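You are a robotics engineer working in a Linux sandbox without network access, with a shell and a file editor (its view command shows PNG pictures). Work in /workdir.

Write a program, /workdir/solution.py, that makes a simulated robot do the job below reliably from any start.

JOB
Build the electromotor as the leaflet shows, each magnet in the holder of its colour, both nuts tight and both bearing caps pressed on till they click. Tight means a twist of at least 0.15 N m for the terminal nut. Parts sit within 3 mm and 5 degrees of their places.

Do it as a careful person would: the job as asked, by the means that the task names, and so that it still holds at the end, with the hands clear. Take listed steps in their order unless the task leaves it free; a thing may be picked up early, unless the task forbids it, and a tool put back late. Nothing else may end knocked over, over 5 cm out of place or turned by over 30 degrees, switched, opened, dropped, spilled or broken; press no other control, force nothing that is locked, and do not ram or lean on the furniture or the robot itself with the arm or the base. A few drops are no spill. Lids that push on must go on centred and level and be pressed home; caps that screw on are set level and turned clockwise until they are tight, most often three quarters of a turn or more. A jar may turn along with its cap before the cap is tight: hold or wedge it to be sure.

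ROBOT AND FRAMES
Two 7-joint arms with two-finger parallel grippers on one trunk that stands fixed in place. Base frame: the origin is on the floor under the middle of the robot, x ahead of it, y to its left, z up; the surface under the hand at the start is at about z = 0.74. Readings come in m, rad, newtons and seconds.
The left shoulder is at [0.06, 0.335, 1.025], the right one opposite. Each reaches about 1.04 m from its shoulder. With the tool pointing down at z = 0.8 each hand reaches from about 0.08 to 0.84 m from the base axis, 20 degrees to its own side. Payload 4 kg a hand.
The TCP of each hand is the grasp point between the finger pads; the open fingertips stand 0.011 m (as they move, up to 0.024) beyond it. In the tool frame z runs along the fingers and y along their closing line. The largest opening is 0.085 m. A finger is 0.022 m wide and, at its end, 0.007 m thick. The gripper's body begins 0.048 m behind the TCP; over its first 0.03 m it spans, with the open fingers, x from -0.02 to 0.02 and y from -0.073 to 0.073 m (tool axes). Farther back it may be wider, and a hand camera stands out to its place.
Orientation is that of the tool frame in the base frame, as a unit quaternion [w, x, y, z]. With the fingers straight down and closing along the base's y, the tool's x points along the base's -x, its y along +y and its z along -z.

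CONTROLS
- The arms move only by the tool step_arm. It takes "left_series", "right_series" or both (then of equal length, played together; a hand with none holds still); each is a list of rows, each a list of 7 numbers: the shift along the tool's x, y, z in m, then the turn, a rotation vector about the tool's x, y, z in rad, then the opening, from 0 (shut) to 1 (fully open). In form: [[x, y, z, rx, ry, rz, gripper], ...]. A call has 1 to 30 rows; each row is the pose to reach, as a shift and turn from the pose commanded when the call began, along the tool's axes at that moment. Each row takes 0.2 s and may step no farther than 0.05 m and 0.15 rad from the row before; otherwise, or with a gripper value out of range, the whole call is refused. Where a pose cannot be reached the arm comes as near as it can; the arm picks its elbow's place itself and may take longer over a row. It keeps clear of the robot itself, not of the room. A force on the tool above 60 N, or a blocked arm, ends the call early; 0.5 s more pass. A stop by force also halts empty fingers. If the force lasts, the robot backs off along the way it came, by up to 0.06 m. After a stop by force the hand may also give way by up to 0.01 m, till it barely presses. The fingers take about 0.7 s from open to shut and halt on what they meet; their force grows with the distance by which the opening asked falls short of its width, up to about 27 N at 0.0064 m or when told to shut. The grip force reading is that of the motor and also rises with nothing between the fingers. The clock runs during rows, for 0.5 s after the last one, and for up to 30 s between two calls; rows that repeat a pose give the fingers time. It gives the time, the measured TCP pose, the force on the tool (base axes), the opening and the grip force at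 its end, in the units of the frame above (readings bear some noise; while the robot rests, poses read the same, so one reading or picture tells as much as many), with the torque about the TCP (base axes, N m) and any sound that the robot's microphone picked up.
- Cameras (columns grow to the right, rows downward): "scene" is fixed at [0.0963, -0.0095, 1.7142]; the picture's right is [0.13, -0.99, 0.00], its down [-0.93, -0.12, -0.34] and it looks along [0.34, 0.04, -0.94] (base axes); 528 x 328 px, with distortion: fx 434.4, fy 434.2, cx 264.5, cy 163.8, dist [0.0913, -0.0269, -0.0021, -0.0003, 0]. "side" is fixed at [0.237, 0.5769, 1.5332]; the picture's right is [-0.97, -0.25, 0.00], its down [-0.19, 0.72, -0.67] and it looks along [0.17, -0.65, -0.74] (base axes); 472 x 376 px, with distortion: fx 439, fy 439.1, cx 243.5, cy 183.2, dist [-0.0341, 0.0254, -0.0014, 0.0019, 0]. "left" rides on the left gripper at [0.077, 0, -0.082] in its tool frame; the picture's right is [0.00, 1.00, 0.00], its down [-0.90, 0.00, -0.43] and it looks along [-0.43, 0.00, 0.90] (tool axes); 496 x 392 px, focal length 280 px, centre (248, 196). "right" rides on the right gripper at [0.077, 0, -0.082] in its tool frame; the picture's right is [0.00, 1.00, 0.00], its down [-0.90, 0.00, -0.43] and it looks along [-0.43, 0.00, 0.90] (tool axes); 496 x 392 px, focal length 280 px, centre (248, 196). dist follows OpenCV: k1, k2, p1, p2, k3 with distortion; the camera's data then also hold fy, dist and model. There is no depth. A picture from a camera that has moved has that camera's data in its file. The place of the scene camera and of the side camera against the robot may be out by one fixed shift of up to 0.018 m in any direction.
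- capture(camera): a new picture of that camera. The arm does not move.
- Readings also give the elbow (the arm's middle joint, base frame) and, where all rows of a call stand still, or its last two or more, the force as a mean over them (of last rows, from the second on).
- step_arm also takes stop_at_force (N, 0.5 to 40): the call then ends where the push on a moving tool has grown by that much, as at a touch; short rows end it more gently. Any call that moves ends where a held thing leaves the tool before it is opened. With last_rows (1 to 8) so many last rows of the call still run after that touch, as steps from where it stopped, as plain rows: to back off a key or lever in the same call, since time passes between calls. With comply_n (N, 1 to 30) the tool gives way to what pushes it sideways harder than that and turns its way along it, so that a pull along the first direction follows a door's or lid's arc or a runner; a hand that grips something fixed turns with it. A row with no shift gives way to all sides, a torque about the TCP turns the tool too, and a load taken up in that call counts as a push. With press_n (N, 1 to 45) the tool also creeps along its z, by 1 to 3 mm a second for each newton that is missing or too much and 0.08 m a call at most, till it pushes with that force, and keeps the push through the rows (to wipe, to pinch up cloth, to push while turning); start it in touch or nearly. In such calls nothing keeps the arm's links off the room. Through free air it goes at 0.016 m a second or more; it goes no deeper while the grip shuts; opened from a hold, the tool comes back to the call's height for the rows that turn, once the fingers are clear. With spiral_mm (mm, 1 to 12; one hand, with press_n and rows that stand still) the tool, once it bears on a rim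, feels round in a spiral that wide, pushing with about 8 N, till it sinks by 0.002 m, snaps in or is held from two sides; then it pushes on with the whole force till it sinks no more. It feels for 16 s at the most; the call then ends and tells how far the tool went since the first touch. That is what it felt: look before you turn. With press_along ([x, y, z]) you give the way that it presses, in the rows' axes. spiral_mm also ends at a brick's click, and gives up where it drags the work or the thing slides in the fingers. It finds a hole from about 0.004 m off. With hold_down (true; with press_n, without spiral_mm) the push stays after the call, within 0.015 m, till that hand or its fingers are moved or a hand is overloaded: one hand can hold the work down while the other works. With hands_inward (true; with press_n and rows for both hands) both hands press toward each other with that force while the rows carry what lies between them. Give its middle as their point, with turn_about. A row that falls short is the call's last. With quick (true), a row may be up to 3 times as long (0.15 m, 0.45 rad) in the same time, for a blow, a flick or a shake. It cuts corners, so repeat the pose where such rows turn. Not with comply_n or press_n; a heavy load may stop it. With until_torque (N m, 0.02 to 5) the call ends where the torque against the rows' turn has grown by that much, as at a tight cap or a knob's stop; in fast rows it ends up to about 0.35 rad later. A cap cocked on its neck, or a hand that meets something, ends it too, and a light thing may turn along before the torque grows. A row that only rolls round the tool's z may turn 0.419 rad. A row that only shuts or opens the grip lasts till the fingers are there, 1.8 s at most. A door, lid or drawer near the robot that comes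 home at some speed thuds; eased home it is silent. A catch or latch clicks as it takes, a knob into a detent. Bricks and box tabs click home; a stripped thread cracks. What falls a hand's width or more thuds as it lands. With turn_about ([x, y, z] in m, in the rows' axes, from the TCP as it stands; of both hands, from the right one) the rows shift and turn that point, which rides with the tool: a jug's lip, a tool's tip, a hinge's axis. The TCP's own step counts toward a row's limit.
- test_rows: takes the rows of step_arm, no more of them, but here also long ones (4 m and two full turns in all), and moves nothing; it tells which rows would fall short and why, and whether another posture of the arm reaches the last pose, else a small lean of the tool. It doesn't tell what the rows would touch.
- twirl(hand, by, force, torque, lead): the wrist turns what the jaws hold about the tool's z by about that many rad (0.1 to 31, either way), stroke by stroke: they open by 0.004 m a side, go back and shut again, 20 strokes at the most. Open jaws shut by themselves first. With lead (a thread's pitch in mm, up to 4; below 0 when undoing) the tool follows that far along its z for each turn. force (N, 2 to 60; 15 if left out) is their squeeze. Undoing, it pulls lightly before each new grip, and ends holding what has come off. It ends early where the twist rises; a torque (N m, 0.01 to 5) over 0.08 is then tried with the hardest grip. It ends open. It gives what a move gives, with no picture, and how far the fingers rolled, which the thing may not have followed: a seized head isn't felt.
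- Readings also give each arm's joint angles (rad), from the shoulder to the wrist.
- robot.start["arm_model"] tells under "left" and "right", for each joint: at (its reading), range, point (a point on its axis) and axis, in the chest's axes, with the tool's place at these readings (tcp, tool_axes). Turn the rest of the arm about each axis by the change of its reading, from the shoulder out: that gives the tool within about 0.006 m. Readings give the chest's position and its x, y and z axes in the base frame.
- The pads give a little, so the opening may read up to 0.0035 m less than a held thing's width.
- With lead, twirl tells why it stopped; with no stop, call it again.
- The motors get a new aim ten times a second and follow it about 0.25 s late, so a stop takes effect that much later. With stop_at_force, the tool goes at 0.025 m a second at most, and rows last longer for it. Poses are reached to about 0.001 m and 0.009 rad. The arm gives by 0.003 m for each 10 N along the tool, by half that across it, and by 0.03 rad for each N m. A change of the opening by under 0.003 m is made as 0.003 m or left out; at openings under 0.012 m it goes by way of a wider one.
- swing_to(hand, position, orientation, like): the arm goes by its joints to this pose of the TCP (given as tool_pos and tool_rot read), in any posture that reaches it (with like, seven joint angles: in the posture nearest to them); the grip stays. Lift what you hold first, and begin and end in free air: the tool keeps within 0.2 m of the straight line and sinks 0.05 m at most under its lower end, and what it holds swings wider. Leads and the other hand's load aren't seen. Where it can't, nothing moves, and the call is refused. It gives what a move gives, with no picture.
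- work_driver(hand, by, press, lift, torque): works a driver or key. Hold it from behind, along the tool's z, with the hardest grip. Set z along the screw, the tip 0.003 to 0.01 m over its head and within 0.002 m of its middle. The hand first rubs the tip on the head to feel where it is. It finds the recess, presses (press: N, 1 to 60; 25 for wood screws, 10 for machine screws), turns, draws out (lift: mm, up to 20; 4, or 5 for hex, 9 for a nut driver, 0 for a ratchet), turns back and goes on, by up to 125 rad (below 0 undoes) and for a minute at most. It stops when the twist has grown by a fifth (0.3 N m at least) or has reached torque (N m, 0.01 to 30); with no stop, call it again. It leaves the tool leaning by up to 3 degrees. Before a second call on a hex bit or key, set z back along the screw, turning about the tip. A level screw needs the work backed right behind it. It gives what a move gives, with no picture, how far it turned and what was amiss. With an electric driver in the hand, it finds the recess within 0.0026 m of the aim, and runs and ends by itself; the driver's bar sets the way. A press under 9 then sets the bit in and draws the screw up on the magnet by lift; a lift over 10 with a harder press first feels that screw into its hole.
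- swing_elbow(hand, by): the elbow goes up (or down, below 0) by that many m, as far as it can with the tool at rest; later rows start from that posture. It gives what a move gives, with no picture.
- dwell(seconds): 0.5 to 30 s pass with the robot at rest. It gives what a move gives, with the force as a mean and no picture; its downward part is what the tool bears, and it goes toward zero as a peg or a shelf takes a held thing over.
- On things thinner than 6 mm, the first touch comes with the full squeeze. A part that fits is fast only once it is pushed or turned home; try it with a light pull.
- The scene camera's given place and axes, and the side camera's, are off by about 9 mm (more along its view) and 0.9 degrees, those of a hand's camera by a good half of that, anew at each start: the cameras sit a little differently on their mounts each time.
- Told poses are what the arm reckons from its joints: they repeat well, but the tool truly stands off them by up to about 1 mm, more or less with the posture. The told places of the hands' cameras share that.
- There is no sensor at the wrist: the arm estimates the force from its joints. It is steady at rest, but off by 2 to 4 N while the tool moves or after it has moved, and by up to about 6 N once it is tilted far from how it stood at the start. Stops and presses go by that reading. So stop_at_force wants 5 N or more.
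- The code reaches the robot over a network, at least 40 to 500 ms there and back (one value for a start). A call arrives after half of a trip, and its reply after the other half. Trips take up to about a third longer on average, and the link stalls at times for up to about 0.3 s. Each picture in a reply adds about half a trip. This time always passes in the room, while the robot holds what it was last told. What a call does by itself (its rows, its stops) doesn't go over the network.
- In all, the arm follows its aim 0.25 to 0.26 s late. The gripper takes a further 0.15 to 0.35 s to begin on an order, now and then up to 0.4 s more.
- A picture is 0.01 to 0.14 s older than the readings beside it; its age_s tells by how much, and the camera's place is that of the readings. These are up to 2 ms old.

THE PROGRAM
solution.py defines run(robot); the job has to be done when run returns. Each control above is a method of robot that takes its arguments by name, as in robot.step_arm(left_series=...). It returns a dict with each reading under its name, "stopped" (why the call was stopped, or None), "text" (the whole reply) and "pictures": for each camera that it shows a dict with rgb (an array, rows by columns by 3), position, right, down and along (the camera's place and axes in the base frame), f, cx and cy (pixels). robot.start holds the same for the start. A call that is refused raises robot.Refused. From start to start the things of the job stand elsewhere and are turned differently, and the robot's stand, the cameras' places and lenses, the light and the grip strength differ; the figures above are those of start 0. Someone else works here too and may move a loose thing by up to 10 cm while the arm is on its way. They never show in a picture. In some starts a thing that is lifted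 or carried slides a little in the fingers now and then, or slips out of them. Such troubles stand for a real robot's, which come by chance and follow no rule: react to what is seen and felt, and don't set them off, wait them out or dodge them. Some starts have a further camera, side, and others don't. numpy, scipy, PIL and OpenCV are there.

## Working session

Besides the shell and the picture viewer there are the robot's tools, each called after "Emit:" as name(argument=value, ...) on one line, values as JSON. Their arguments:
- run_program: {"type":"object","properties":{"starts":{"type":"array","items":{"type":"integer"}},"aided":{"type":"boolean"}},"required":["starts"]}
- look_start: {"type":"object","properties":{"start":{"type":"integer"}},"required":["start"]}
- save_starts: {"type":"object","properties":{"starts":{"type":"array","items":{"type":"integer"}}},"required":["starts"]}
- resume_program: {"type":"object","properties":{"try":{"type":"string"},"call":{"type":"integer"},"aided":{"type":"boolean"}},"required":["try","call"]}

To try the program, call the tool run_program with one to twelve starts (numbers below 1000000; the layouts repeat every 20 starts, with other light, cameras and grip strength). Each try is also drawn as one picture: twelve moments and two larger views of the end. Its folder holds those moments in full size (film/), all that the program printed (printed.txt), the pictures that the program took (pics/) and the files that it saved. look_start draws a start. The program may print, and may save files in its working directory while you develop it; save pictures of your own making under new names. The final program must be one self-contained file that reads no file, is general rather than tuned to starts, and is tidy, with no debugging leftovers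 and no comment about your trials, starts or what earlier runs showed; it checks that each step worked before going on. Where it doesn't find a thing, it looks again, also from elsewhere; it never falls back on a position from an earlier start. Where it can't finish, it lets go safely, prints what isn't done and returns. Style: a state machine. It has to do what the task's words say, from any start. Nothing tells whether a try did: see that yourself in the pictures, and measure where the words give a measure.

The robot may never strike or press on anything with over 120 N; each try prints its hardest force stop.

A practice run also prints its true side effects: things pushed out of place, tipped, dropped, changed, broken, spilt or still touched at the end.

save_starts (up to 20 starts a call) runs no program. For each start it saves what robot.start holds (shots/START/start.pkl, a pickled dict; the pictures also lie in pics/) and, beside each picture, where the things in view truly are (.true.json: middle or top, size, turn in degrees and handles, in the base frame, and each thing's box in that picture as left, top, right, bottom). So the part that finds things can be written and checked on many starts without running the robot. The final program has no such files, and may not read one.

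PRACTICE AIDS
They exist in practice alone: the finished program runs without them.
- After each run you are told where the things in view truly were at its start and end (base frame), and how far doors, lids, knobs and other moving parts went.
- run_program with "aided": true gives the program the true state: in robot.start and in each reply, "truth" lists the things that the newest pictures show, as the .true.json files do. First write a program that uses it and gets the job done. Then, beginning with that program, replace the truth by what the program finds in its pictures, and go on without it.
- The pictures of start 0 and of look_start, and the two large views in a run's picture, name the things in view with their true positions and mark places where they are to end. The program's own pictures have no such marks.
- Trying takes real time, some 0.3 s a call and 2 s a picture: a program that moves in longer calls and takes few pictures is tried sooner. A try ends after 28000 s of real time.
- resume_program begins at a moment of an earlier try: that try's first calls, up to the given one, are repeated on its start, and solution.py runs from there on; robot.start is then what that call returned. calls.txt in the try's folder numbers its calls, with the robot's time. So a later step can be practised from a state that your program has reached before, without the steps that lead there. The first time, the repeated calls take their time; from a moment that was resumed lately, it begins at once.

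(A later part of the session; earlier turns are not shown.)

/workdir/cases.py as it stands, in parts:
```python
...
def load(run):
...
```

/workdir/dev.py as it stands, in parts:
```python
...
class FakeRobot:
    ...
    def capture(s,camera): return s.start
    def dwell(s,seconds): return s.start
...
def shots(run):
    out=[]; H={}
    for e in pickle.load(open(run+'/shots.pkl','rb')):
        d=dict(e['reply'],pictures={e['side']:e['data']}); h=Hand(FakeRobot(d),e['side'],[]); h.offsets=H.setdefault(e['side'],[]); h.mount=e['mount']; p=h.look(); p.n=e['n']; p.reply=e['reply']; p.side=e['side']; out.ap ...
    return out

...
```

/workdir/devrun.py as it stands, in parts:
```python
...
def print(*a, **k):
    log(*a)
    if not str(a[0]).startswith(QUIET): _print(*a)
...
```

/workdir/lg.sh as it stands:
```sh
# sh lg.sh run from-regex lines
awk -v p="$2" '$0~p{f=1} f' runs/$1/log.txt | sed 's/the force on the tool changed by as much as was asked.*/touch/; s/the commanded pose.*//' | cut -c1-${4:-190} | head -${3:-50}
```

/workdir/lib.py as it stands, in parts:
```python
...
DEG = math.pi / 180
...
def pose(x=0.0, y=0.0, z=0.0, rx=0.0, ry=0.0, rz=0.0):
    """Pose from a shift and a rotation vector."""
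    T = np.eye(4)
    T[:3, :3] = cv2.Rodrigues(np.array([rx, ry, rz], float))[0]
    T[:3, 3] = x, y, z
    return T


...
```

Emit:
run_program(starts=[56,57,58,61,64,65,72,79], aided=true)

```text
start 56: the program ran to its end; ended at 1067 s after 498 calls; force stops 0; side effects: none; picture: runs/030_start56/film.png
truly, at the start (base frame, m): bearing post middle [0.34, 0.27, 0.789], turned -90.0 degrees; bearing post middle [0.34, 0.205, 0.789], turned -90.0 degrees; wound armature middle [0.51, -0.173, 0.787], turned 0.0 degrees; red magnet block middle [0.49, 0.275, 0.785], turned -90.0 degrees; blue magnet block middle [0.49, 0.2, 0.785], turned -90.0 degrees; brush holder middle [0.394, -0.115, 0.79], turned -90.0 degrees; brush holder middle [0.394, -0.17, 0.79], turned -90.0 degrees; bearing cap middle [0.41, 0.27, 0.772], turned -90.0 degrees; bearing cap middle [0.41, 0.205, 0.772], turned -90.0 degrees; terminal nut middle [0.33, -0.23, 0.772], turned -90.0 degrees; terminal nut middle [0.395, -0.23, 0.772], turned -90.0 degrees; motor base middle [0.42, 0.035, 0.786], turned -90.0 degrees; electromotor board middle [0.425, 0.025, 0.765], turned -90.0 degrees; electromotor leaflet middle [0.748, 0.043, 0.873], turned -108.0 degrees
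truly, at the end (base frame, m): bearing post middle [0.42, 0.09, 0.805], turned 90.0 degrees; bearing post middle [0.42, -0.023, 0.805], turned -90.0 degrees; wound armature middle [0.42, 0.037, 0.819], turned 0.0 degrees; red magnet block middle [0.394, 0.045, 0.815], turned -90.0 degrees; blue magnet block middle [0.446, 0.045, 0.815], turned -89.0 degrees; brush holder middle [0.39, -0.004, 0.806], turned -89.0 degrees; brush holder middle [0.451, -0.003, 0.806], turned 91.0 degrees; bearing cap middle [0.42, 0.09, 0.832], turned -90.0 degrees; bearing cap middle [0.42, -0.023, 0.832], turned -90.0 degrees; terminal nut middle [0.464, -0.003, 0.8], turned -176.0 degrees; terminal nut middle [0.376, -0.003, 0.8], turned -117.0 degrees; motor base middle [0.42, 0.035, 0.786], turned -90.0 degrees; electromotor board middle [0.425, 0.025, 0.765], turned -90.0 degrees; electromotor leaflet middle [0.748, 0.043, 0.873], turned -108.0 degrees
robot time 1066.9 real 722 calls 498

start 57: the program ran to its end; ended at 1514 s after 601 calls; force stops 0; side effects: none; picture: runs/030_start57/film.png
truly, at the start (base frame, m): bearing post middle [0.39, 0.37, 0.789], turned -90.0 degrees; bearing post middle [0.39, 0.305, 0.789], turned -90.0 degrees; wound armature middle [0.56, -0.073, 0.787], turned 0.0 degrees; red magnet block middle [0.54, 0.375, 0.785], turned -90.0 degrees; blue magnet block middle [0.54, 0.3, 0.785], turned -90.0 degrees; brush holder middle [0.444, -0.015, 0.79], turned -90.0 degrees; brush holder middle [0.444, -0.07, 0.79], turned -90.0 degrees; bearing cap middle [0.46, 0.37, 0.772], turned -90.0 degrees; bearing cap middle [0.46, 0.305, 0.772], turned -90.0 degrees; terminal nut middle [0.38, -0.13, 0.772], turned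 -90.0 degrees; terminal nut middle [0.445, -0.13, 0.772], turned -90.0 degrees; motor base middle [0.47, 0.135, 0.786], turned -90.0 degrees; electromotor board middle [0.475, 0.125, 0.765], turned -90.0 degrees
truly, at the end (base frame, m): bearing post middle [0.471, 0.19, 0.805], turned 89.0 degrees; bearing post middle [0.47, 0.077, 0.805], turned -90.0 degrees; wound armature middle [0.47, 0.136, 0.819], turned 0.0 degrees; red magnet block middle [0.444, 0.145, 0.815], turned -90.0 degrees; blue magnet block middle [0.496, 0.145, 0.815], turned 89.0 degrees; brush holder middle [0.44, 0.097, 0.806], turned -90.0 degrees; brush holder middle [0.501, 0.097, 0.806], turned 91.0 degrees; bearing cap middle [0.471, 0.19, 0.832], turned 89.0 degrees; bearing cap middle [0.47, 0.077, 0.832], turned -90.0 degrees; terminal nut middle [0.514, 0.097, 0.8], turned -121.0 degrees; terminal nut middle [0.426, 0.097, 0.8], turned -135.0 degrees; motor base middle [0.47, 0.135, 0.786], turned -90.0 degrees; electromotor board middle [0.475, 0.125, 0.765], turned -90.0 degrees; electromotor leaflet middle [0.79, 0.217, 0.873], turned -106.0 degrees
robot time 1513.9 real 965 calls 601

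start 58: the program ran to its end; ended at 950 s after 451 calls; force stops 0; side effects: none; picture: runs/030_start58/film.png
truly, at the start (base frame, m): bearing post middle [0.34, 0.17, 0.789], turned -90.0 degrees; bearing post middle [0.34, 0.105, 0.789], turned -90.0 degrees; wound armature middle [0.51, -0.273, 0.787], turned 0.0 degrees; red magnet block middle [0.49, 0.175, 0.785], turned -90.0 degrees; blue magnet block middle [0.49, 0.1, 0.785], turned -90.0 degrees; brush holder middle [0.394, -0.215, 0.79], turned -90.0 degrees; brush holder middle [0.394, -0.27, 0.79], turned -90.0 degrees; bearing cap middle [0.41, 0.17, 0.772], turned -90.0 degrees; bearing cap middle [0.41, 0.105, 0.772], turned -90.0 degrees; terminal nut middle [0.33, -0.33, 0.772], turned -90.0 degrees; terminal nut middle [0.395, -0.33, 0.772], turned -90.0 degrees; motor base middle [0.42, -0.065, 0.786], turned -90.0 degrees; electromotor board middle [0.425, -0.075, 0.765], turned -90.0 degrees; electromotor leaflet middle [0.716, -0.155, 0.873], turned -88.0 degrees
truly, at the end (base frame, m): bearing post middle [0.421, -0.011, 0.805], turned 89.0 degrees; bearing post middle [0.42, -0.123, 0.805], turned -91.0 degrees; wound armature middle [0.421, -0.063, 0.819], turned 0.0 degrees; red magnet block middle [0.394, -0.055, 0.815], turned -90.0 degrees; blue magnet block middle [0.446, -0.056, 0.815], turned -91.0 degrees; brush holder middle [0.389, -0.104, 0.806], turned -90.0 degrees; brush holder middle [0.45, -0.104, 0.806], turned 91.0 degrees; bearing cap middle [0.421, -0.011, 0.832], turned -91.0 degrees; bearing cap middle [0.42, -0.123, 0.832], turned -91.0 degrees; terminal nut middle [0.464, -0.104, 0.8], turned -135.0 degrees; terminal nut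 middle [0.376, -0.103, 0.8], turned -103.0 degrees; motor base middle [0.42, -0.065, 0.786], turned -90.0 degrees; electromotor board middle [0.425, -0.075, 0.765], turned -90.0 degrees; electromotor leaflet middle [0.716, -0.155, 0.873], turned -88.0 degrees
robot time 949.9 real 664 calls 451

start 61: the program ran to its end; ended at 1232 s after 555 calls; force stops 0; side effects: none; picture: runs/030_start61/film.png
truly, at the start (base frame, m): bearing post middle [0.39, 0.17, 0.789], turned -90.0 degrees; bearing post middle [0.39, 0.105, 0.789], turned -90.0 degrees; wound armature middle [0.56, -0.273, 0.787], turned 0.0 degrees; red magnet block middle [0.54, 0.175, 0.785], turned -90.0 degrees; blue magnet block middle [0.54, 0.1, 0.785], turned -90.0 degrees; brush holder middle [0.444, -0.215, 0.79], turned -90.0 degrees; brush holder middle [0.444, -0.27, 0.79], turned -90.0 degrees; bearing cap middle [0.46, 0.17, 0.772], turned -90.0 degrees; bearing cap middle [0.46, 0.105, 0.772], turned -90.0 degrees; terminal nut middle [0.38, -0.33, 0.772], turned -90.0 degrees; terminal nut middle [0.445, -0.33, 0.772], turned -90.0 degrees; motor base middle [0.47, -0.065, 0.786], turned -90.0 degrees; electromotor board middle [0.475, -0.075, 0.765], turned -90.0 degrees; electromotor leaflet middle [0.793, -0.076, 0.873], turned -105.0 degrees
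truly, at the end (base frame, m): bearing post middle [0.471, -0.01, 0.805], turned -91.0 degrees; bearing post middle [0.47, -0.123, 0.805], turned -90.0 degrees; wound armature middle [0.471, -0.063, 0.819], turned 0.0 degrees; red magnet block middle [0.445, -0.055, 0.815], turned -91.0 degrees; blue magnet block middle [0.496, -0.056, 0.815], turned -91.0 degrees; brush holder middle [0.44, -0.103, 0.806], turned -91.0 degrees; brush holder middle [0.5, -0.103, 0.806], turned 90.0 degrees; bearing cap middle [0.47, -0.123, 0.832], turned -90.0 degrees; bearing cap middle [0.471, -0.01, 0.832], turned -91.0 degrees; terminal nut middle [0.514, -0.103, 0.8], turned -147.0 degrees; terminal nut middle [0.426, -0.103, 0.8], turned -81.0 degrees; motor base middle [0.47, -0.065, 0.786], turned -90.0 degrees; electromotor board middle [0.475, -0.075, 0.765], turned -90.0 degrees; electromotor leaflet middle [0.793, -0.076, 0.873], turned -105.0 degrees
robot time 1232.1 real 814 calls 555

start 64: the program ran to its end; ended at 1436 s after 605 calls; force stops 0; side effects: none; picture: runs/030_start64/film.png
truly, at the start (base frame, m): bearing post middle [0.44, 0.32, 0.789], turned -90.0 degrees; bearing post middle [0.44, 0.255, 0.789], turned -90.0 degrees; wound armature middle [0.61, -0.123, 0.787], turned 0.0 degrees; red magnet block middle [0.59, 0.325, 0.785], turned -90.0 degrees; blue magnet block middle [0.59, 0.25, 0.785], turned -90.0 degrees; brush holder middle [0.494, -0.065, 0.79], turned -90.0 degrees; brush holder middle [0.494, -0.12, 0.79], turned -90.0 degrees; bearing cap middle [0.51, 0.32, 0.772], turned -90.0 degrees; bearing cap middle [0.51, 0.255, 0.772], turned -90.0 degrees; terminal nut middle [0.43, -0.18, 0.772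], turned -90.0 degrees; terminal nut middle [0.495, -0.18, 0.772], turned -90.0 degrees; motor base middle [0.52, 0.085, 0.786], turned -90.0 degrees; electromotor board middle [0.525, 0.075, 0.765], turned -90.0 degrees
truly, at the end (base frame, m): bearing post middle [0.52, 0.139, 0.805], turned -90.0 degrees; bearing post middle [0.52, 0.026, 0.805], turned -90.0 degrees; wound armature middle [0.52, 0.086, 0.819], turned 0.0 degrees; red magnet block middle [0.494, 0.095, 0.815], turned -90.0 degrees; blue magnet block middle [0.546, 0.094, 0.815], turned -90.0 degrees; brush holder middle [0.49, 0.046, 0.806], turned -91.0 degrees; brush holder middle [0.551, 0.046, 0.806], turned 90.0 degrees; bearing cap middle [0.52, 0.139, 0.832], turned 90.0 degrees; bearing cap middle [0.52, 0.026, 0.832], turned -90.0 degrees; terminal nut middle [0.564, 0.047, 0.8], turned 161.0 degrees; terminal nut middle [0.476, 0.046, 0.8], turned -115.0 degrees; motor base middle [0.52, 0.084, 0.786], turned -90.0 degrees; electromotor board middle [0.525, 0.075, 0.765], turned -90.0 degrees; electromotor leaflet middle [0.812, 0.033, 0.873], turned -87.0 degrees
robot time 1436.3 real 990 calls 605

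start 65: the program ran to its end; ended at 1349 s after 598 calls; force stops 0; side effects: none; picture: runs/030_start65/film.png
truly, at the start (base frame, m): bearing post middle [0.34, 0.22, 0.789], turned -90.0 degrees; bearing post middle [0.34, 0.155, 0.789], turned -90.0 degrees; wound armature middle [0.51, -0.223, 0.787], turned 0.0 degrees; red magnet block middle [0.49, 0.225, 0.785], turned -90.0 degrees; blue magnet block middle [0.49, 0.15, 0.785], turned -90.0 degrees; brush holder middle [0.394, -0.165, 0.79], turned -90.0 degrees; brush holder middle [0.394, -0.22, 0.79], turned -90.0 degrees; bearing cap middle [0.41, 0.22, 0.772], turned -90.0 degrees; bearing cap middle [0.41, 0.155, 0.772], turned -90.0 degrees; terminal nut middle [0.33, -0.28, 0.772], turned -90.0 degrees; terminal nut middle [0.395, -0.28, 0.772], turned -90.0 degrees; motor base middle [0.42, -0.015, 0.786], turned -90.0 degrees; electromotor leaflet middle [0.704, 0.101, 0.873], turned -93.0 degrees; electromotor board middle [0.425, -0.025, 0.765], turned -90.0 degrees
truly, at the end (base frame, m): bearing post middle [0.421, 0.04, 0.805], turned -90.0 degrees; bearing post middle [0.42, -0.073, 0.805], turned -90.0 degrees; wound armature middle [0.421, -0.013, 0.819], turned 0.0 degrees; red magnet block middle [0.394, -0.005, 0.815], turned 90.0 degrees; blue magnet block middle [0.446, -0.005, 0.815], turned 90.0 degrees; brush holder middle [0.39, -0.053, 0.806], turned -90.0 degrees; brush holder middle [0.45, -0.053, 0.806], turned 90.0 degrees; bearing cap middle [0.42, -0.073, 0.832], turned -90.0 degrees; bearing cap middle [0.421, 0.04, 0.832], turned -90.0 degrees; terminal nut middle [0.464, -0.053, 0.8], turned 146.0 degrees; terminal nut middle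 [0.376, -0.053, 0.8], turned -96.0 degrees; electromotor leaflet middle [0.704, 0.101, 0.873], turned -93.0 degrees; motor base middle [0.42, -0.015, 0.786], turned -90.0 degrees; electromotor board middle [0.425, -0.025, 0.765], turned -90.0 degrees
robot time 1349.2 real 877 calls 598

start 72: the program ran to its end; ended at 1201 s after 540 calls; force stops 0; side effects: none; picture: runs/030_start72/film.png
truly, at the start (base frame, m): bearing post middle [0.34, 0.32, 0.789], turned -90.0 degrees; bearing post middle [0.34, 0.255, 0.789], turned -90.0 degrees; wound armature middle [0.51, -0.123, 0.787], turned 0.0 degrees; red magnet block middle [0.49, 0.325, 0.785], turned -90.0 degrees; blue magnet block middle [0.49, 0.25, 0.785], turned -90.0 degrees; brush holder middle [0.394, -0.065, 0.79], turned -90.0 degrees; brush holder middle [0.394, -0.12, 0.79], turned -90.0 degrees; bearing cap middle [0.41, 0.32, 0.772], turned -90.0 degrees; bearing cap middle [0.41, 0.255, 0.772], turned -90.0 degrees; terminal nut middle [0.33, -0.18, 0.772], turned -90.0 degrees; terminal nut middle [0.395, -0.18, 0.772], turned -90.0 degrees; electromotor leaflet middle [0.727, 0.04, 0.873], turned -89.0 degrees; motor base middle [0.42, 0.085, 0.786], turned -90.0 degrees; electromotor board middle [0.425, 0.075, 0.765], turned -90.0 degrees
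truly, at the end (base frame, m): bearing post middle [0.421, 0.14, 0.805], turned -90.0 degrees; bearing post middle [0.42, 0.027, 0.805], turned -90.0 degrees; wound armature middle [0.421, 0.087, 0.819], turned 0.0 degrees; red magnet block middle [0.394, 0.095, 0.815], turned -90.0 degrees; blue magnet block middle [0.446, 0.095, 0.815], turned -91.0 degrees; brush holder middle [0.39, 0.047, 0.806], turned -91.0 degrees; brush holder middle [0.451, 0.047, 0.806], turned 90.0 degrees; bearing cap middle [0.421, 0.14, 0.832], turned -90.0 degrees; bearing cap middle [0.42, 0.027, 0.832], turned -90.0 degrees; terminal nut middle [0.464, 0.047, 0.8], turned -171.0 degrees; terminal nut middle [0.376, 0.047, 0.8], turned -113.0 degrees; motor base middle [0.42, 0.085, 0.786], turned -90.0 degrees; electromotor board middle [0.425, 0.075, 0.765], turned -90.0 degrees; electromotor leaflet middle [0.727, 0.04, 0.873], turned -89.0 degrees
robot time 1200.5 real 828 calls 540

start 79: the program ran to its end; ended at 1494 s after 712 calls; force stops 0; side effects: none; picture: runs/030_start79/film.png
truly, at the start (base frame, m): bearing post middle [0.39, 0.22, 0.789], turned -90.0 degrees; bearing post middle [0.39, 0.155, 0.789], turned -90.0 degrees; wound armature middle [0.56, -0.223, 0.787], turned 0.0 degrees; red magnet block middle [0.54, 0.225, 0.785], turned -90.0 degrees; blue magnet block middle [0.54, 0.15, 0.785], turned -90.0 degrees; brush holder middle [0.444, -0.165, 0.79], turned -90.0 degrees; brush holder middle [0.444, -0.22, 0.79], turned -90.0 degrees; bearing cap middle [0.46, 0.22, 0.772], turned -90.0 degrees; bearing cap middle [0.46, 0.155, 0.772], turned -90.0 degrees; terminal nut middle [0.38, -0.28, 0.772], turned -90.0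 degrees; terminal nut middle [0.445, -0.28, 0.772], turned -90.0 degrees; motor base middle [0.47, -0.015, 0.786], turned -90.0 degrees; electromotor board middle [0.475, -0.025, 0.765], turned -90.0 degrees
truly, at the end (base frame, m): bearing post middle [0.471, -0.074, 0.805], turned -90.0 degrees; bearing post middle [0.47, 0.04, 0.805], turned -90.0 degrees; wound armature middle [0.471, -0.014, 0.819], turned 0.0 degrees; red magnet block middle [0.445, -0.006, 0.815], turned -90.0 degrees; blue magnet block middle [0.497, -0.006, 0.815], turned -90.0 degrees; brush holder middle [0.441, -0.053, 0.806], turned -91.0 degrees; brush holder middle [0.501, -0.053, 0.806], turned 91.0 degrees; bearing cap middle [0.471, -0.074, 0.832], turned -90.0 degrees; bearing cap middle [0.47, 0.04, 0.832], turned -90.0 degrees; terminal nut middle [0.514, -0.054, 0.8], turned -16.0 degrees; terminal nut middle [0.426, -0.054, 0.8], turned 163.0 degrees; motor base middle [0.47, -0.016, 0.786], turned -90.0 degrees; electromotor board middle [0.475, -0.025, 0.765], turned -90.0 degrees; electromotor leaflet middle [0.779, -0.074, 0.873], turned -80.0 degrees
robot time 1493.9 real 1047 calls 712
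```

```bash
cd /workdir && python3 an2.py 030
```

```text
030_start56
   bearing post @0 AGL<seat>!SE{[41 -79 23] 94 s0.89}p1GD(the right arm was stopped: stopped in row 7 (rig)!DE{[-70 -129 24] 0 s0.89}GLIR
   bearing post @97 AGL<lift>!SE{[-125 249 7] 90 s0.89}p0G(the bearing post is not between the fingers)!E{[-183 305 6] 89 s0.17}E{[-98 180 7] 90 s0.95}p0GDE{[-70 250 7] 90 s0.89}p1GDE{[-70 190 24] 0 s0.87}GLIR
   brush holder @210 AGL<lift>!SE{[-29 -151 25] 0 s0.80}GLIR
   brush holder @247 AGL<transit>!SE{[7 -133 26] 0 s0.80}GLIR
   terminal nut @334 AGL<transit>!SE{[-61 -233 8] 0 s0.87}GLIwTR
030_start57
   bearing post @42 AGL<lift>!SE{[-116 235 12] 90 s0.90}p0GDE{[-69 160 12] 90 s0.90}p1GDE{[-70 245 23] 0 s0.91}GLIR
   brush holder @132 AGL<seat>!SE{[-20 -26 41] 0 s0.91}p1GDE{[-70 -161 25] 0 s0.83}GLIR
   terminal nut @215 AGL<transit>!SE{[-32 -194 7] 0 s0.87}GLIwTR
   terminal nut @285 AGL<seat>!SE{[129 -79 11] 90 s0.85}p0GDE{[25 -157 11] 90 s0.86}p0GDE{[-5 -190 11] 90 s0.88}p1GDE{[-4 -223 7] 0 s0.89}GLIwTR
   bearing cap @449 AGL<lift>!SE{[-13 172 6] 0 s0.92}GLICR
   blue magnet @523 AGL<lift>!SE{[79 166 20] 10 s0.46}{[75 164 21] 23 s0.79}p1GDE{[-5 129 20] 0 s0.92}GLIR
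030_start58
   bearing post @42 AGL<lift>!SE{[-45 213 7] 90 s0.95}p1GDE{[-71 219 24] 0 s0.92}GLIR
   brush holder @121 AGL<seat>!SE{[18 -35 57] 17 s0.76}p1GDE{[-70 -160 25] 0 s0.78}GLIR
   terminal nut @243 AGL<lift>!SE{[-88 -266 7] 0 s0.87}GLIwTR
   armature @309 AGL<lift>!SE{[91 -209 22] 0 s0.73}GLIR
   bearing cap @346 AGL<lift>!SE{[-10 174 7] 0 s0.92}GLICR
   bearing cap @384 E{[1 237 7] 0 s0.92}GLICR
030_start61
   brush holder @75 AGL<seat>!SE{[23 -37 53] 21 s0.79}p1GDE{[27 -250 25] 0 s0.83}GLIR
   bearing cap @263 AGL<transit>!SE{[-121 -37 7] 164 s0.84}p0GDE{[-68 158 9] 90 s0.80}p1GD(the left arm was stopped: stopped in row 3 (left)!SE{[-65 167 7] 175 s0.89}p0G(the bearing cap is not between the fingers)!E{[-65 167 7] 175 s0.00}E{[-12 235 7] 0 s0.87}GLICR
   bearing cap @373 E{[-92 222 8] 180 s0.85}p0GDE{[-5 250 15] 90 s0.84}p1GDE{[-38 250 7] 0 s0.88}GL<seat>!SE{[-0 55 68] 0 s0.74}GICR
   red magnet @467 AGL<lift>!SE{[74 241 20] 22 s0.69}p1GDE{[-6 220 21] 0 s0.80}GLIR
030_start64
   bearing post @42 AGL<lift>!SE{[-133 218 6] 90 s0.87}p0GDE{[-70 220 6] 90 s0.97}p1GDE{[-69 191 24] 0 s0.92}GLIR
   brush holder @132 AGL<transit>!SE{[43 -48 30] 90 s0.84}p0GDE{[-70 -129 9] 90 s0.79}p1GDE{[-70 -160 26] 0 s0.84}GLIR
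   brush holder @220 AGL<lift>!SE{[-26 -206 24] 0 s0.83}GL(the right arm was stopped: stopped in row 11 (ri)!SE{[-4 -143 25] 0 s0.83}GLIR
   terminal nut @274 AGL<lift>!SE{[-23 -264 10] 23 s0.94}(the fingers can't get at the terminal nut)!E{[-23 -264 10] 23 s0.95}(the fingers can't get at the terminal nut)!E{[-23 -264 10] 22 s0.93}(the fingers can't get at the terminal nut)!E{[-23 -264 10] 22 s0.94}(the fingers can't get at the terminal nut)!E{[-23 -264 10] 23 s0.92}p1GDE{[-6 -220 7] 
   terminal nut @401 AGL<transit>!SE{[-57 -216 7] 0 s0.94}G(the terminal nut is not between the fingers)!E{[-57 -216 7] 0 s0.00}E{[14 -191 7] 0 s0.92}GLIwTR
   bearing cap @524 AGL<lift>!SE{[-13 234 7] 0 s0.93}GLICR
030_start65
   bearing post @42 AGL<lift>!SE{[-30 252 13] 90 s0.95}p1GDE{[-70 250 24] 0 s0.92}GLIR
   brush holder @103 AGL<lift>!SE{[-26 -150 26] 0 s0.81}GLIR
   brush holder @139 AGL<lift>!SE{[-30 -205 25] 0 s0.83}GLIR
   terminal nut @176 AGL<transit>!SE{[-36 -138 7] 0 s0.89}GLIwTR
   terminal nut @245 AGL<transit>!SE{[-66 -192 12] 90 s0.81}p1GDE{[26 -250 7] 0 s0.88}GLIwTR
   armature @339 AGL<lift>!SE{[92 -210 22] 0 s0.73}GLIR
   bearing cap @375 AGL<transit>!SE{[-12 235 7] 0 s0.86}GLICR
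   bearing cap @414 E{[-58 279 7] 0 s0.95}GLICR
   red magnet @437 AGL<transit>!SE{[-12 122 6] 90 s0.77}p1GDE{[-38 189 21] 0 s0.79}GLIR
   blue magnet @499 AGL<transit>!SE{[107 48 5] 90 s0.76}p0GDE{[-69 220 6] 90 s0.89}p1GDE{[-37 189 20] 0 s0.91}GLIR
030_start72
   bearing post @0 AGL<transit>!SE{[16 -32 31] 76 s0.87}p1GDE{[-70 131 24] 0 s0.91}GLIR
   bearing post @88 AGL<lift>!SE{[-33 257 12] 90 s0.91}p1GDE{[-70 190 24] 0 s0.92}GLIR
   brush holder @149 AGL<seat>!SE{[-30 -37 40] 6 s0.05}E{[-23 -7 25] 90 s0.75}p0GDE{[-66 -160 10] 90 s0.73}p1GDE{[-70 -159 26] 0 s0.80}GLIR
   brush holder @245 AGL<transit>!SE{[-6 -149 26] 0 s0.79}GLIR
   terminal nut @283 AGL<transit>!SE{[-37 -95 12] 53 s0.87}p1GDE{[-38 -190 8] 0 s0.92}GLIwTR
   terminal nut @378 AGL<seat>!SE{[44 -37 41] 0 s0.90}GIwTR
030_start79
   bearing post @0 AGL<transit>!SE{[73 -112 6] 90 s0.91}p1GDE{[-80 235 24] 0 s0.87}GLIR
   bearing post @90 E{[27 -252 24] 0 s0.90}GL<transit>!SE{[-26 -22 29] 90 s0.79}p0GDE{[25 -240 13] 90 s0.89}p1GDE{[27 -252 25] 0 s0.84}GLIR
   brush holder @184 AGL<transit>!SE{[-28 -114 25] 0 s0.82}GLIR
   terminal nut @238 AGL<transit>!SE{[-53 -177 12] 90 s0.88}p0GDE{[-38 -160 12] 90 s0.89}p1GDE{[-70 -160 7] 0 s0.90}GLIwTR
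   terminal nut @363 AGL<transit>!SE{[-36 -107 8] 180 s0.88}p0GDE{[29 -252 12] 90 s0.86}p1GDE{[-38 -190 7] 0 s0.88}GLIwTR
   armature @486 AGL<seat>!SE{[-1 3 54] 0 s0.51}{[-1 3 53] 0 s0.57}GIR
   bearing cap @528 AGL<transit>!SE{[-112 31 8] 180 s0.77}p0GDE{[-38 134 15] 90 s0.78}p1GDE{[-8 236 6] 0 s0.89}GLICR
   bearing cap @624 E{[-72 250 7] 0 s0.90}GL<transit>!SE{[-26 151 7] 0 s0.92}GLICR
```

```bash
cd /workdir && grep -h "arm was stopped" runs/030*/log.txt runs/029*/log.txt | cut -c1-200; sh lg.sh 030_start64 "DROP terminal nut lift" 130 170 | grep -v "seen\|truth\|shot\|^choose\|^recover\|^examine" | uniq -c -f2 | head -24
```

```text
trouble: the right arm was stopped: stopped in row 7 (right hand): the arm was blocked (upper arm on something outside); the commanded pose is now the measured one
trouble: the left arm was stopped: stopped in row 3 (left hand): the held thing left the tool; the commanded pose is now the measured one
trouble: the right arm was stopped: stopped in row 11 (right hand): the held thing left the tool; the commanded pose is now the measured one
trouble: the right arm was stopped: stopped in row 5 (right hand): the held thing left the tool; the commanded pose is now the measured one
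      1 DROP terminal nut lift 0.47 [ -24. -265.   45.]
      1 trouble: injected drop
      1 search call 289 t=564.0 terminal nut right [ -24.1 -265.5  103.3    3.6    0.  -150.1] open 0.0 wrist 6
      1      solved [ -23. -264.   10.] from [ -23. -263.    7.] tilt 23 s0.94
      1 plan call 298 t=582.9 terminal nut right [ -21.9 -261.7   96.8   -0.5    0.2 -159.6] open 85.3 wrist -4
      1 trouble: the fingers can't get at the terminal nut
      1      solved [ -23. -264.   10.] from [ -23. -264.   10.] tilt 23 s0.95
      1 plan call 306 t=617.6 terminal nut right [ -23.  -264.1   98.8   -0.3    0.  -160.4] open 85.3 wrist -5
      1 trouble: the fingers can't get at the terminal nut
      1      solved [ -23. -264.   10.] from [ -23. -264.   10.] tilt 22 s0.93
      1 plan call 314 t=652.8 terminal nut right [ -23.3 -264.1   99.2   -0.1    0.6 -160. ] open 85.3 wrist -4
      1 trouble: the fingers can't get at the terminal nut
      1      solved [ -23. -264.   10.] from [ -23. -264.   10.] tilt 22 s0.94
      1 plan call 322 t=686.9 terminal nut right [ -22.5 -264.4   99.9    0.1   -0.3 -160.4] open 85.3 wrist -5
      1 trouble: the fingers can't get at the terminal nut
      1      solved [ -23. -264.   10.] from [ -24. -264.   10.] tilt 23 s0.92
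      1 plan call 330 t=720.9 terminal nut right [ -23.4 -264.    99.5   -0.1   -0.4 -160.1] open 85.3 wrist -5
      1    [331 test] every row is in reach
      1      pinch 9.0 width 23.3 tilt 15 cam -0.17 side 0.19 put up 1 tilt 30 13.1s
      1 grasp call 331 t=720.9 terminal nut right [ -23.4 -264.    99.5   -0.1   -0.4 -160.1] open 85.3 wrist -5
      1      refine grasp part moved [ 0.07  0.12  0.08 -0.   -0.1  -0.25] 0.91
      1      refine grasp part moved [ 0.41  0.46 -2.09  0.8  -0.65 -0.62] 1.0
      1      refine grasp part moved [ 0.36  0.2  -0.08 -0.   -0.38 -0.9 ] 0.81
      1 set_down call 337 t=744.1 terminal nut right [ -25.8 -260.4   31.    16.3  -14.4 -165.1] open 23.1 wrist -33
```

```bash
cd /workdir && sh lg.sh 030_start56 "DROP" 44 200 | grep -v "seen\|truth" | tail -24; python3 - <<'EOF'
import pickle,numpy as np
E=pickle.load(open('/workdir/runs/030_start56/shots.pkl','rb'))
for i in range(18,25):
    r=E[i]['reply']; print(i,E[i]['n'],r['right_elbow'],r['right_joint angles'],r['right_tool_pos'])
EOF
sed -n 58,72p runs/030_start56/calls.txt | cut -c1-200
```

```text
plan call 50 t=87.7 bearing post right [  40.3  -78.1  120.6   -0.2   -0.  -143.8] open 85.1 wrist -20
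   [51 test] every row is in reach
     pinch 9.0 width 24.0 tilt 44 cam 0.70 side -0.08 put up 1 tilt 50 12.0s
grasp call 51 t=87.7 bearing post right [  40.3  -78.1  120.6   -0.2   -0.  -143.8] open 85.1 wrist -20
   [55 shot 19]
     refine grasp part moved [-0.2  -0.36  0.04  0.01  0.16 -0.01] 0.91
     refine grasp part moved [-0.2   0.03  0.62 -0.15  0.24 -0.41] 0.96
   [57 shot 20]
     refine grasp part moved [-0.41  0.02 -0.19  0.01  0.11 -0.01] 0.97
set_down call 57 t=107.8 bearing post right [ 48.2 -89.2  41.8  48.3 -27.4 125.8] open 23.9 wrist -51
   [60 shot 21]
     in hand [-0.13 -0.07  0.11] [ 0.05  0.07 -0.3 ] 0.74
   [61 test] every row is in reach
   [63 step_arm t=120.8] the right upper arm leant on something, up to 51 N | hardest press of base, trunk or arm so far: 51 N | stopped in row 7 (right hand): the arm was blocked (upper arm on someth
trouble: the right arm was stopped: stopped in row 7 (right hand): the arm was blocked (upper arm on something outside); 
recover call 63 t=120.8 bearing post right [  24.7 -269.5  112.    31.    31.3  -85.4] open 23.9 wrist 78
   [64 step_arm t=121.8] hardest press of base, trunk or arm so far: 51 N
set_down call 64 t=121.8 bearing post right [  24.7 -269.4  112.    31.    31.5  -85.3] open 23.9 wrist 78
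   [65 step_arm t=123.7] hardest press of base, trunk or arm so far: 51 N
   [66 shot 22]
     in hand [-0.46 -0.2  -0.08] [-0.59  0.86 -0.25] 0.73
slid [-0.1  0.  -0.1 -0.6  0.9 -0.3]
   [67 test] every row is in reach
   [68 step_arm t=130.1] hardest press of base, trunk or arm so far: 51 N
18 50 [0.3138, -0.2708, 1.3551] [0.253, 0.679, -0.602, 1.571, 0.428, 1.028, -0.344] [0.4606, -0.0431, 0.885]
19 55 [0.4199, -0.377, 1.2372] [-0.112, 1.051, -0.555, 1.459, -0.267, 1.051, -0.897] [0.4681, -0.0543, 0.8059]
20 57 [0.4199, -0.377, 1.2372] [-0.112, 1.049, -0.555, 1.459, -0.267, 1.051, -0.897] [0.4681, -0.0543, 0.8061]
21 60 [0.28, -0.2288, 1.3689] [0.454, 0.618, -0.223, 1.593, 0.164, 0.948, -1.536] [0.4682, -0.0536, 0.8768]
22 66 [0.27, -0.406, 1.3809] [-0.316, 0.571, -0.808, 1.908, 0.532, 0.892, 0.82] [0.445, -0.2344, 0.8764]
23 72 [0.152, -0.0131, 1.2858] [1.306, 0.901, 0.129, 1.73, 0.579, 1.192, -2.655] [0.3402, -0.079, 0.8115]
24 78 [0.185, -0.2501, 1.4179] [0.607, 0.363, -0.087, 1.995, 0.042, 0.777, -2.032] [0.3498, -0.0956, 0.8868]
58 109.5 s step_arm
59 111.6 s step_arm
60 111.8 s capture
61 113.7 s test_rows
62 117.9 s step_arm
63 120.8 s step_arm
64 121.8 s step_arm
65 123.7 s step_arm
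66 123.9 s capture
67 125.6 s test_rows
68 130.1 s step_arm
69 131.3 s step_arm
70 133.6 s step_arm
71 137.1 s step_arm
72 137.2 s capture
```

```bash
cd /workdir && grep -l "leant on" runs/*/log.txt; grep -h "leant on" runs/*/log.txt | cut -c1-140; ls runs/030_start56/film; cat mkres.py; python3 - <<'EOF'
from dev import *
T=pose(0,0,0,*np.array([31,31.3,-85.4])*DEG); print(T[:3,:3].round(2))
EOF
```

```text
runs/029_start51/log.txt
runs/030_start56/log.txt
   [265 step_arm t=496.2] the right upper arm leant on something, up to 4 N
   [266 step_arm t=500.3] the right upper arm leant on something, up to 7 N
   [63 step_arm t=120.8] the right upper arm leant on something, up to 51 N | hardest press of base, trunk or arm so far: 51 N | stopped in 
00_0s.png
01_39s.png
02_80s.png
03_126s.png
04_185s.png
05_255s.png
06_360s.png
07_498s.png
08_693s.png
09_818s.png
10_959s.png
11_1067s.png
# python3 mkres.py run call [extra.py]: solution.py that resumes the job's state at that call
import sys,pickle,os
S=pickle.load(open(f'runs/{sys.argv[1]}/states.pkl','rb')); name,snap=S[int(sys.argv[2])]
extra=' '.join(sys.argv[3:])
os.system(f'sh build.sh devrun.py {extra}')
open('solution.py','a').write(f'\nRESUME = {pickle.dumps((name,snap))!r}\n'); print('resumes in',name)
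[[ 0.01  1.    0.01]
 [-0.77  0.01 -0.64]
 [-0.64  0.    0.77]]
```

```bash
cd /workdir && cat > solution.py <<'EOF'
def run(robot):
    s = robot.start
    print({k: s[k] for k in ('right_elbow', 'right_joint angles', 'right_tool_pos', 'right_tool_rot')})
    robot.capture(camera='scene')
    robot.dwell(seconds=1)
EOF
sed -n 263,268p runs/029_start51/calls.txt; grep -B8 -A3 "265 step_arm" runs/029_start51/log.txt | cut -c1-170
```

```text
263 491.7 s test_rows
264 494.0 s step_arm
265 496.2 s step_arm
266 500.3 s step_arm
267 500.4 s capture
268 502.7 s step_arm
     refine grasp part moved [ 0.51  0.27 -0.17  0.04 -0.2  -0.09] 0.85
   [259 shot 81]
     truth [([-87, -266, 7], 0), ([-21, -244, 7], 180)]
     refine grasp part moved [-0.46  0.45  0.    0.   -0.    0.08] 0.7
set_down call 259 t=486.5 terminal nut right [ -14.2 -229.5   25.7  -40.7  -24.6 -112.5] open 22.8 wrist 1
   [262 shot 82]
     in hand [ 0.19 -0.01 -0.23] [-0.03  0.15  0.03] 0.89
   [263 test] every row is in reach
   [265 step_arm t=496.2] the right upper arm leant on something, up to 4 N
   [266 step_arm t=500.3] the right upper arm leant on something, up to 7 N
   [267 shot 83]
     in hand [ 0.26 -0.01 -0.39] [-0.15  0.36  0.12] 0.82
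```

Emit:
resume_program(try="030_start56", call=63, aided=true)

```text
start 56: the program ran to its end; ended at 123 s after 2 calls; force stops 0; side effects: dcm post is still touched; picture: runs/031_start56/film.png
truly, at the start (base frame, m): bearing post middle [0.34, 0.27, 0.789], turned -90.0 degrees; bearing post middle [0.34, 0.205, 0.789], turned -90.0 degrees; wound armature middle [0.51, -0.173, 0.787], turned 0.0 degrees; red magnet block middle [0.49, 0.275, 0.785], turned -90.0 degrees; blue magnet block middle [0.49, 0.2, 0.785], turned -90.0 degrees; brush holder middle [0.394, -0.115, 0.79], turned -90.0 degrees; brush holder middle [0.394, -0.17, 0.79], turned -90.0 degrees; bearing cap middle [0.41, 0.27, 0.772], turned -90.0 degrees; bearing cap middle [0.41, 0.205, 0.772], turned -90.0 degrees; terminal nut middle [0.33, -0.23, 0.772], turned -90.0 degrees; terminal nut middle [0.395, -0.23, 0.772], turned -90.0 degrees; motor base middle [0.42, 0.035, 0.786], turned -90.0 degrees; electromotor board middle [0.425, 0.025, 0.765], turned -90.0 degrees; electromotor leaflet middle [0.748, 0.043, 0.873], turned -108.0 degrees
truly, at the end (base frame, m): bearing post middle [0.34, 0.27, 0.789], turned -90.0 degrees; bearing post middle [0.445, -0.217, 0.862], turned 90.0 degrees; wound armature middle [0.51, -0.173, 0.787], turned 0.0 degrees; red magnet block middle [0.49, 0.275, 0.785], turned -90.0 degrees; blue magnet block middle [0.49, 0.2, 0.785], turned -90.0 degrees; brush holder middle [0.394, -0.115, 0.79], turned -90.0 degrees; brush holder middle [0.394, -0.17, 0.79], turned -90.0 degrees; bearing cap middle [0.41, 0.27, 0.772], turned -90.0 degrees; bearing cap middle [0.41, 0.205, 0.772], turned -90.0 degrees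; terminal nut middle [0.33, -0.23, 0.772], turned -90.0 degrees; terminal nut middle [0.395, -0.23, 0.772], turned -90.0 degrees; electromotor board middle [0.425, 0.025, 0.765], turned -90.0 degrees; motor base middle [0.42, 0.035, 0.786], turned -90.0 degrees; electromotor leaflet middle [0.748, 0.043, 0.873], turned -108.0 degrees
{'right_elbow': [0.2459, -0.624, 1.2609], 'right_joint angles': [-0.981, 0.988, -1.203, 1.963, 0.297, 0.721, 1.368], 'right_tool_pos': [0.4449, -0.2345, 0.876], 'right_tool_rot': [-0.242, 0.66, 0.669, 0.241]}
```

```bash
cd /workdir && ls && cat build.sh && wc -l p1_core.py p2_kit.py p3_hand.py p4_see.py p4_turn.py p5_job.py
```

```text
an.py
an2.py
ba0.py
build.sh
c1.py
cases.py
colours.pkl
crop.py
dev.py
devlog.py
devrun.py
dump.py
e1.py
e2.py
e3.py
e4.py
e5.py
e6.py
e7.py
e8.py
e_common.py
ed.py
g1.pkl
g1.py
g2.py
g3.py
g4.py
g5.py
g6.py
g7.py
g8.py
lg.sh
lib.py
lib0.py
log.txt
mkres.py
mont.py
mount0.pkl
mounts.pkl
p1_core.py
p1_core.v2.bak
p2_kit.py
p2_kit.v2.bak
p3_hand.py
p3_hand.v2.bak
p4_see.py
p4_see.v2.bak
p4_turn.py
p5_job.py
p5_job.v1.bak
p5_job.v2.bak
p5_job.v3.bak
p5_job.v4.bak
p5_job.v5.bak
pics
runs
shots
solution.clean028.bak
solution.py
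start0
sv.py
sv2.py
t1.py
t10.py
t11.py
t12.py
t13.py
t14.py
t15.py
t16.py
t17.py
t18.py
t19.py
t2.py
t20.py
t21.py
t22.py
t23.py
t24.py
t25.py
t26.py
t27.py
t28.py
t29.py
t3.py
t30.py
t31.py
t32.py
t33.py
t4.py
t5.py
t6.py
t7.py
t8.py
t9.py
v
x1.py
x2.py
x3.py
x4.py
z.py
cat p1_core.py p2_kit.py p3_hand.py p4_*.py p5_*.py 2>/dev/null > lib.py
cat lib.py "$@" > solution.py
  354 p1_core.py
  138 p2_kit.py
  196 p3_hand.py
  427 p4_see.py
   48 p4_turn.py
  600 p5_job.py
 1763 total
```

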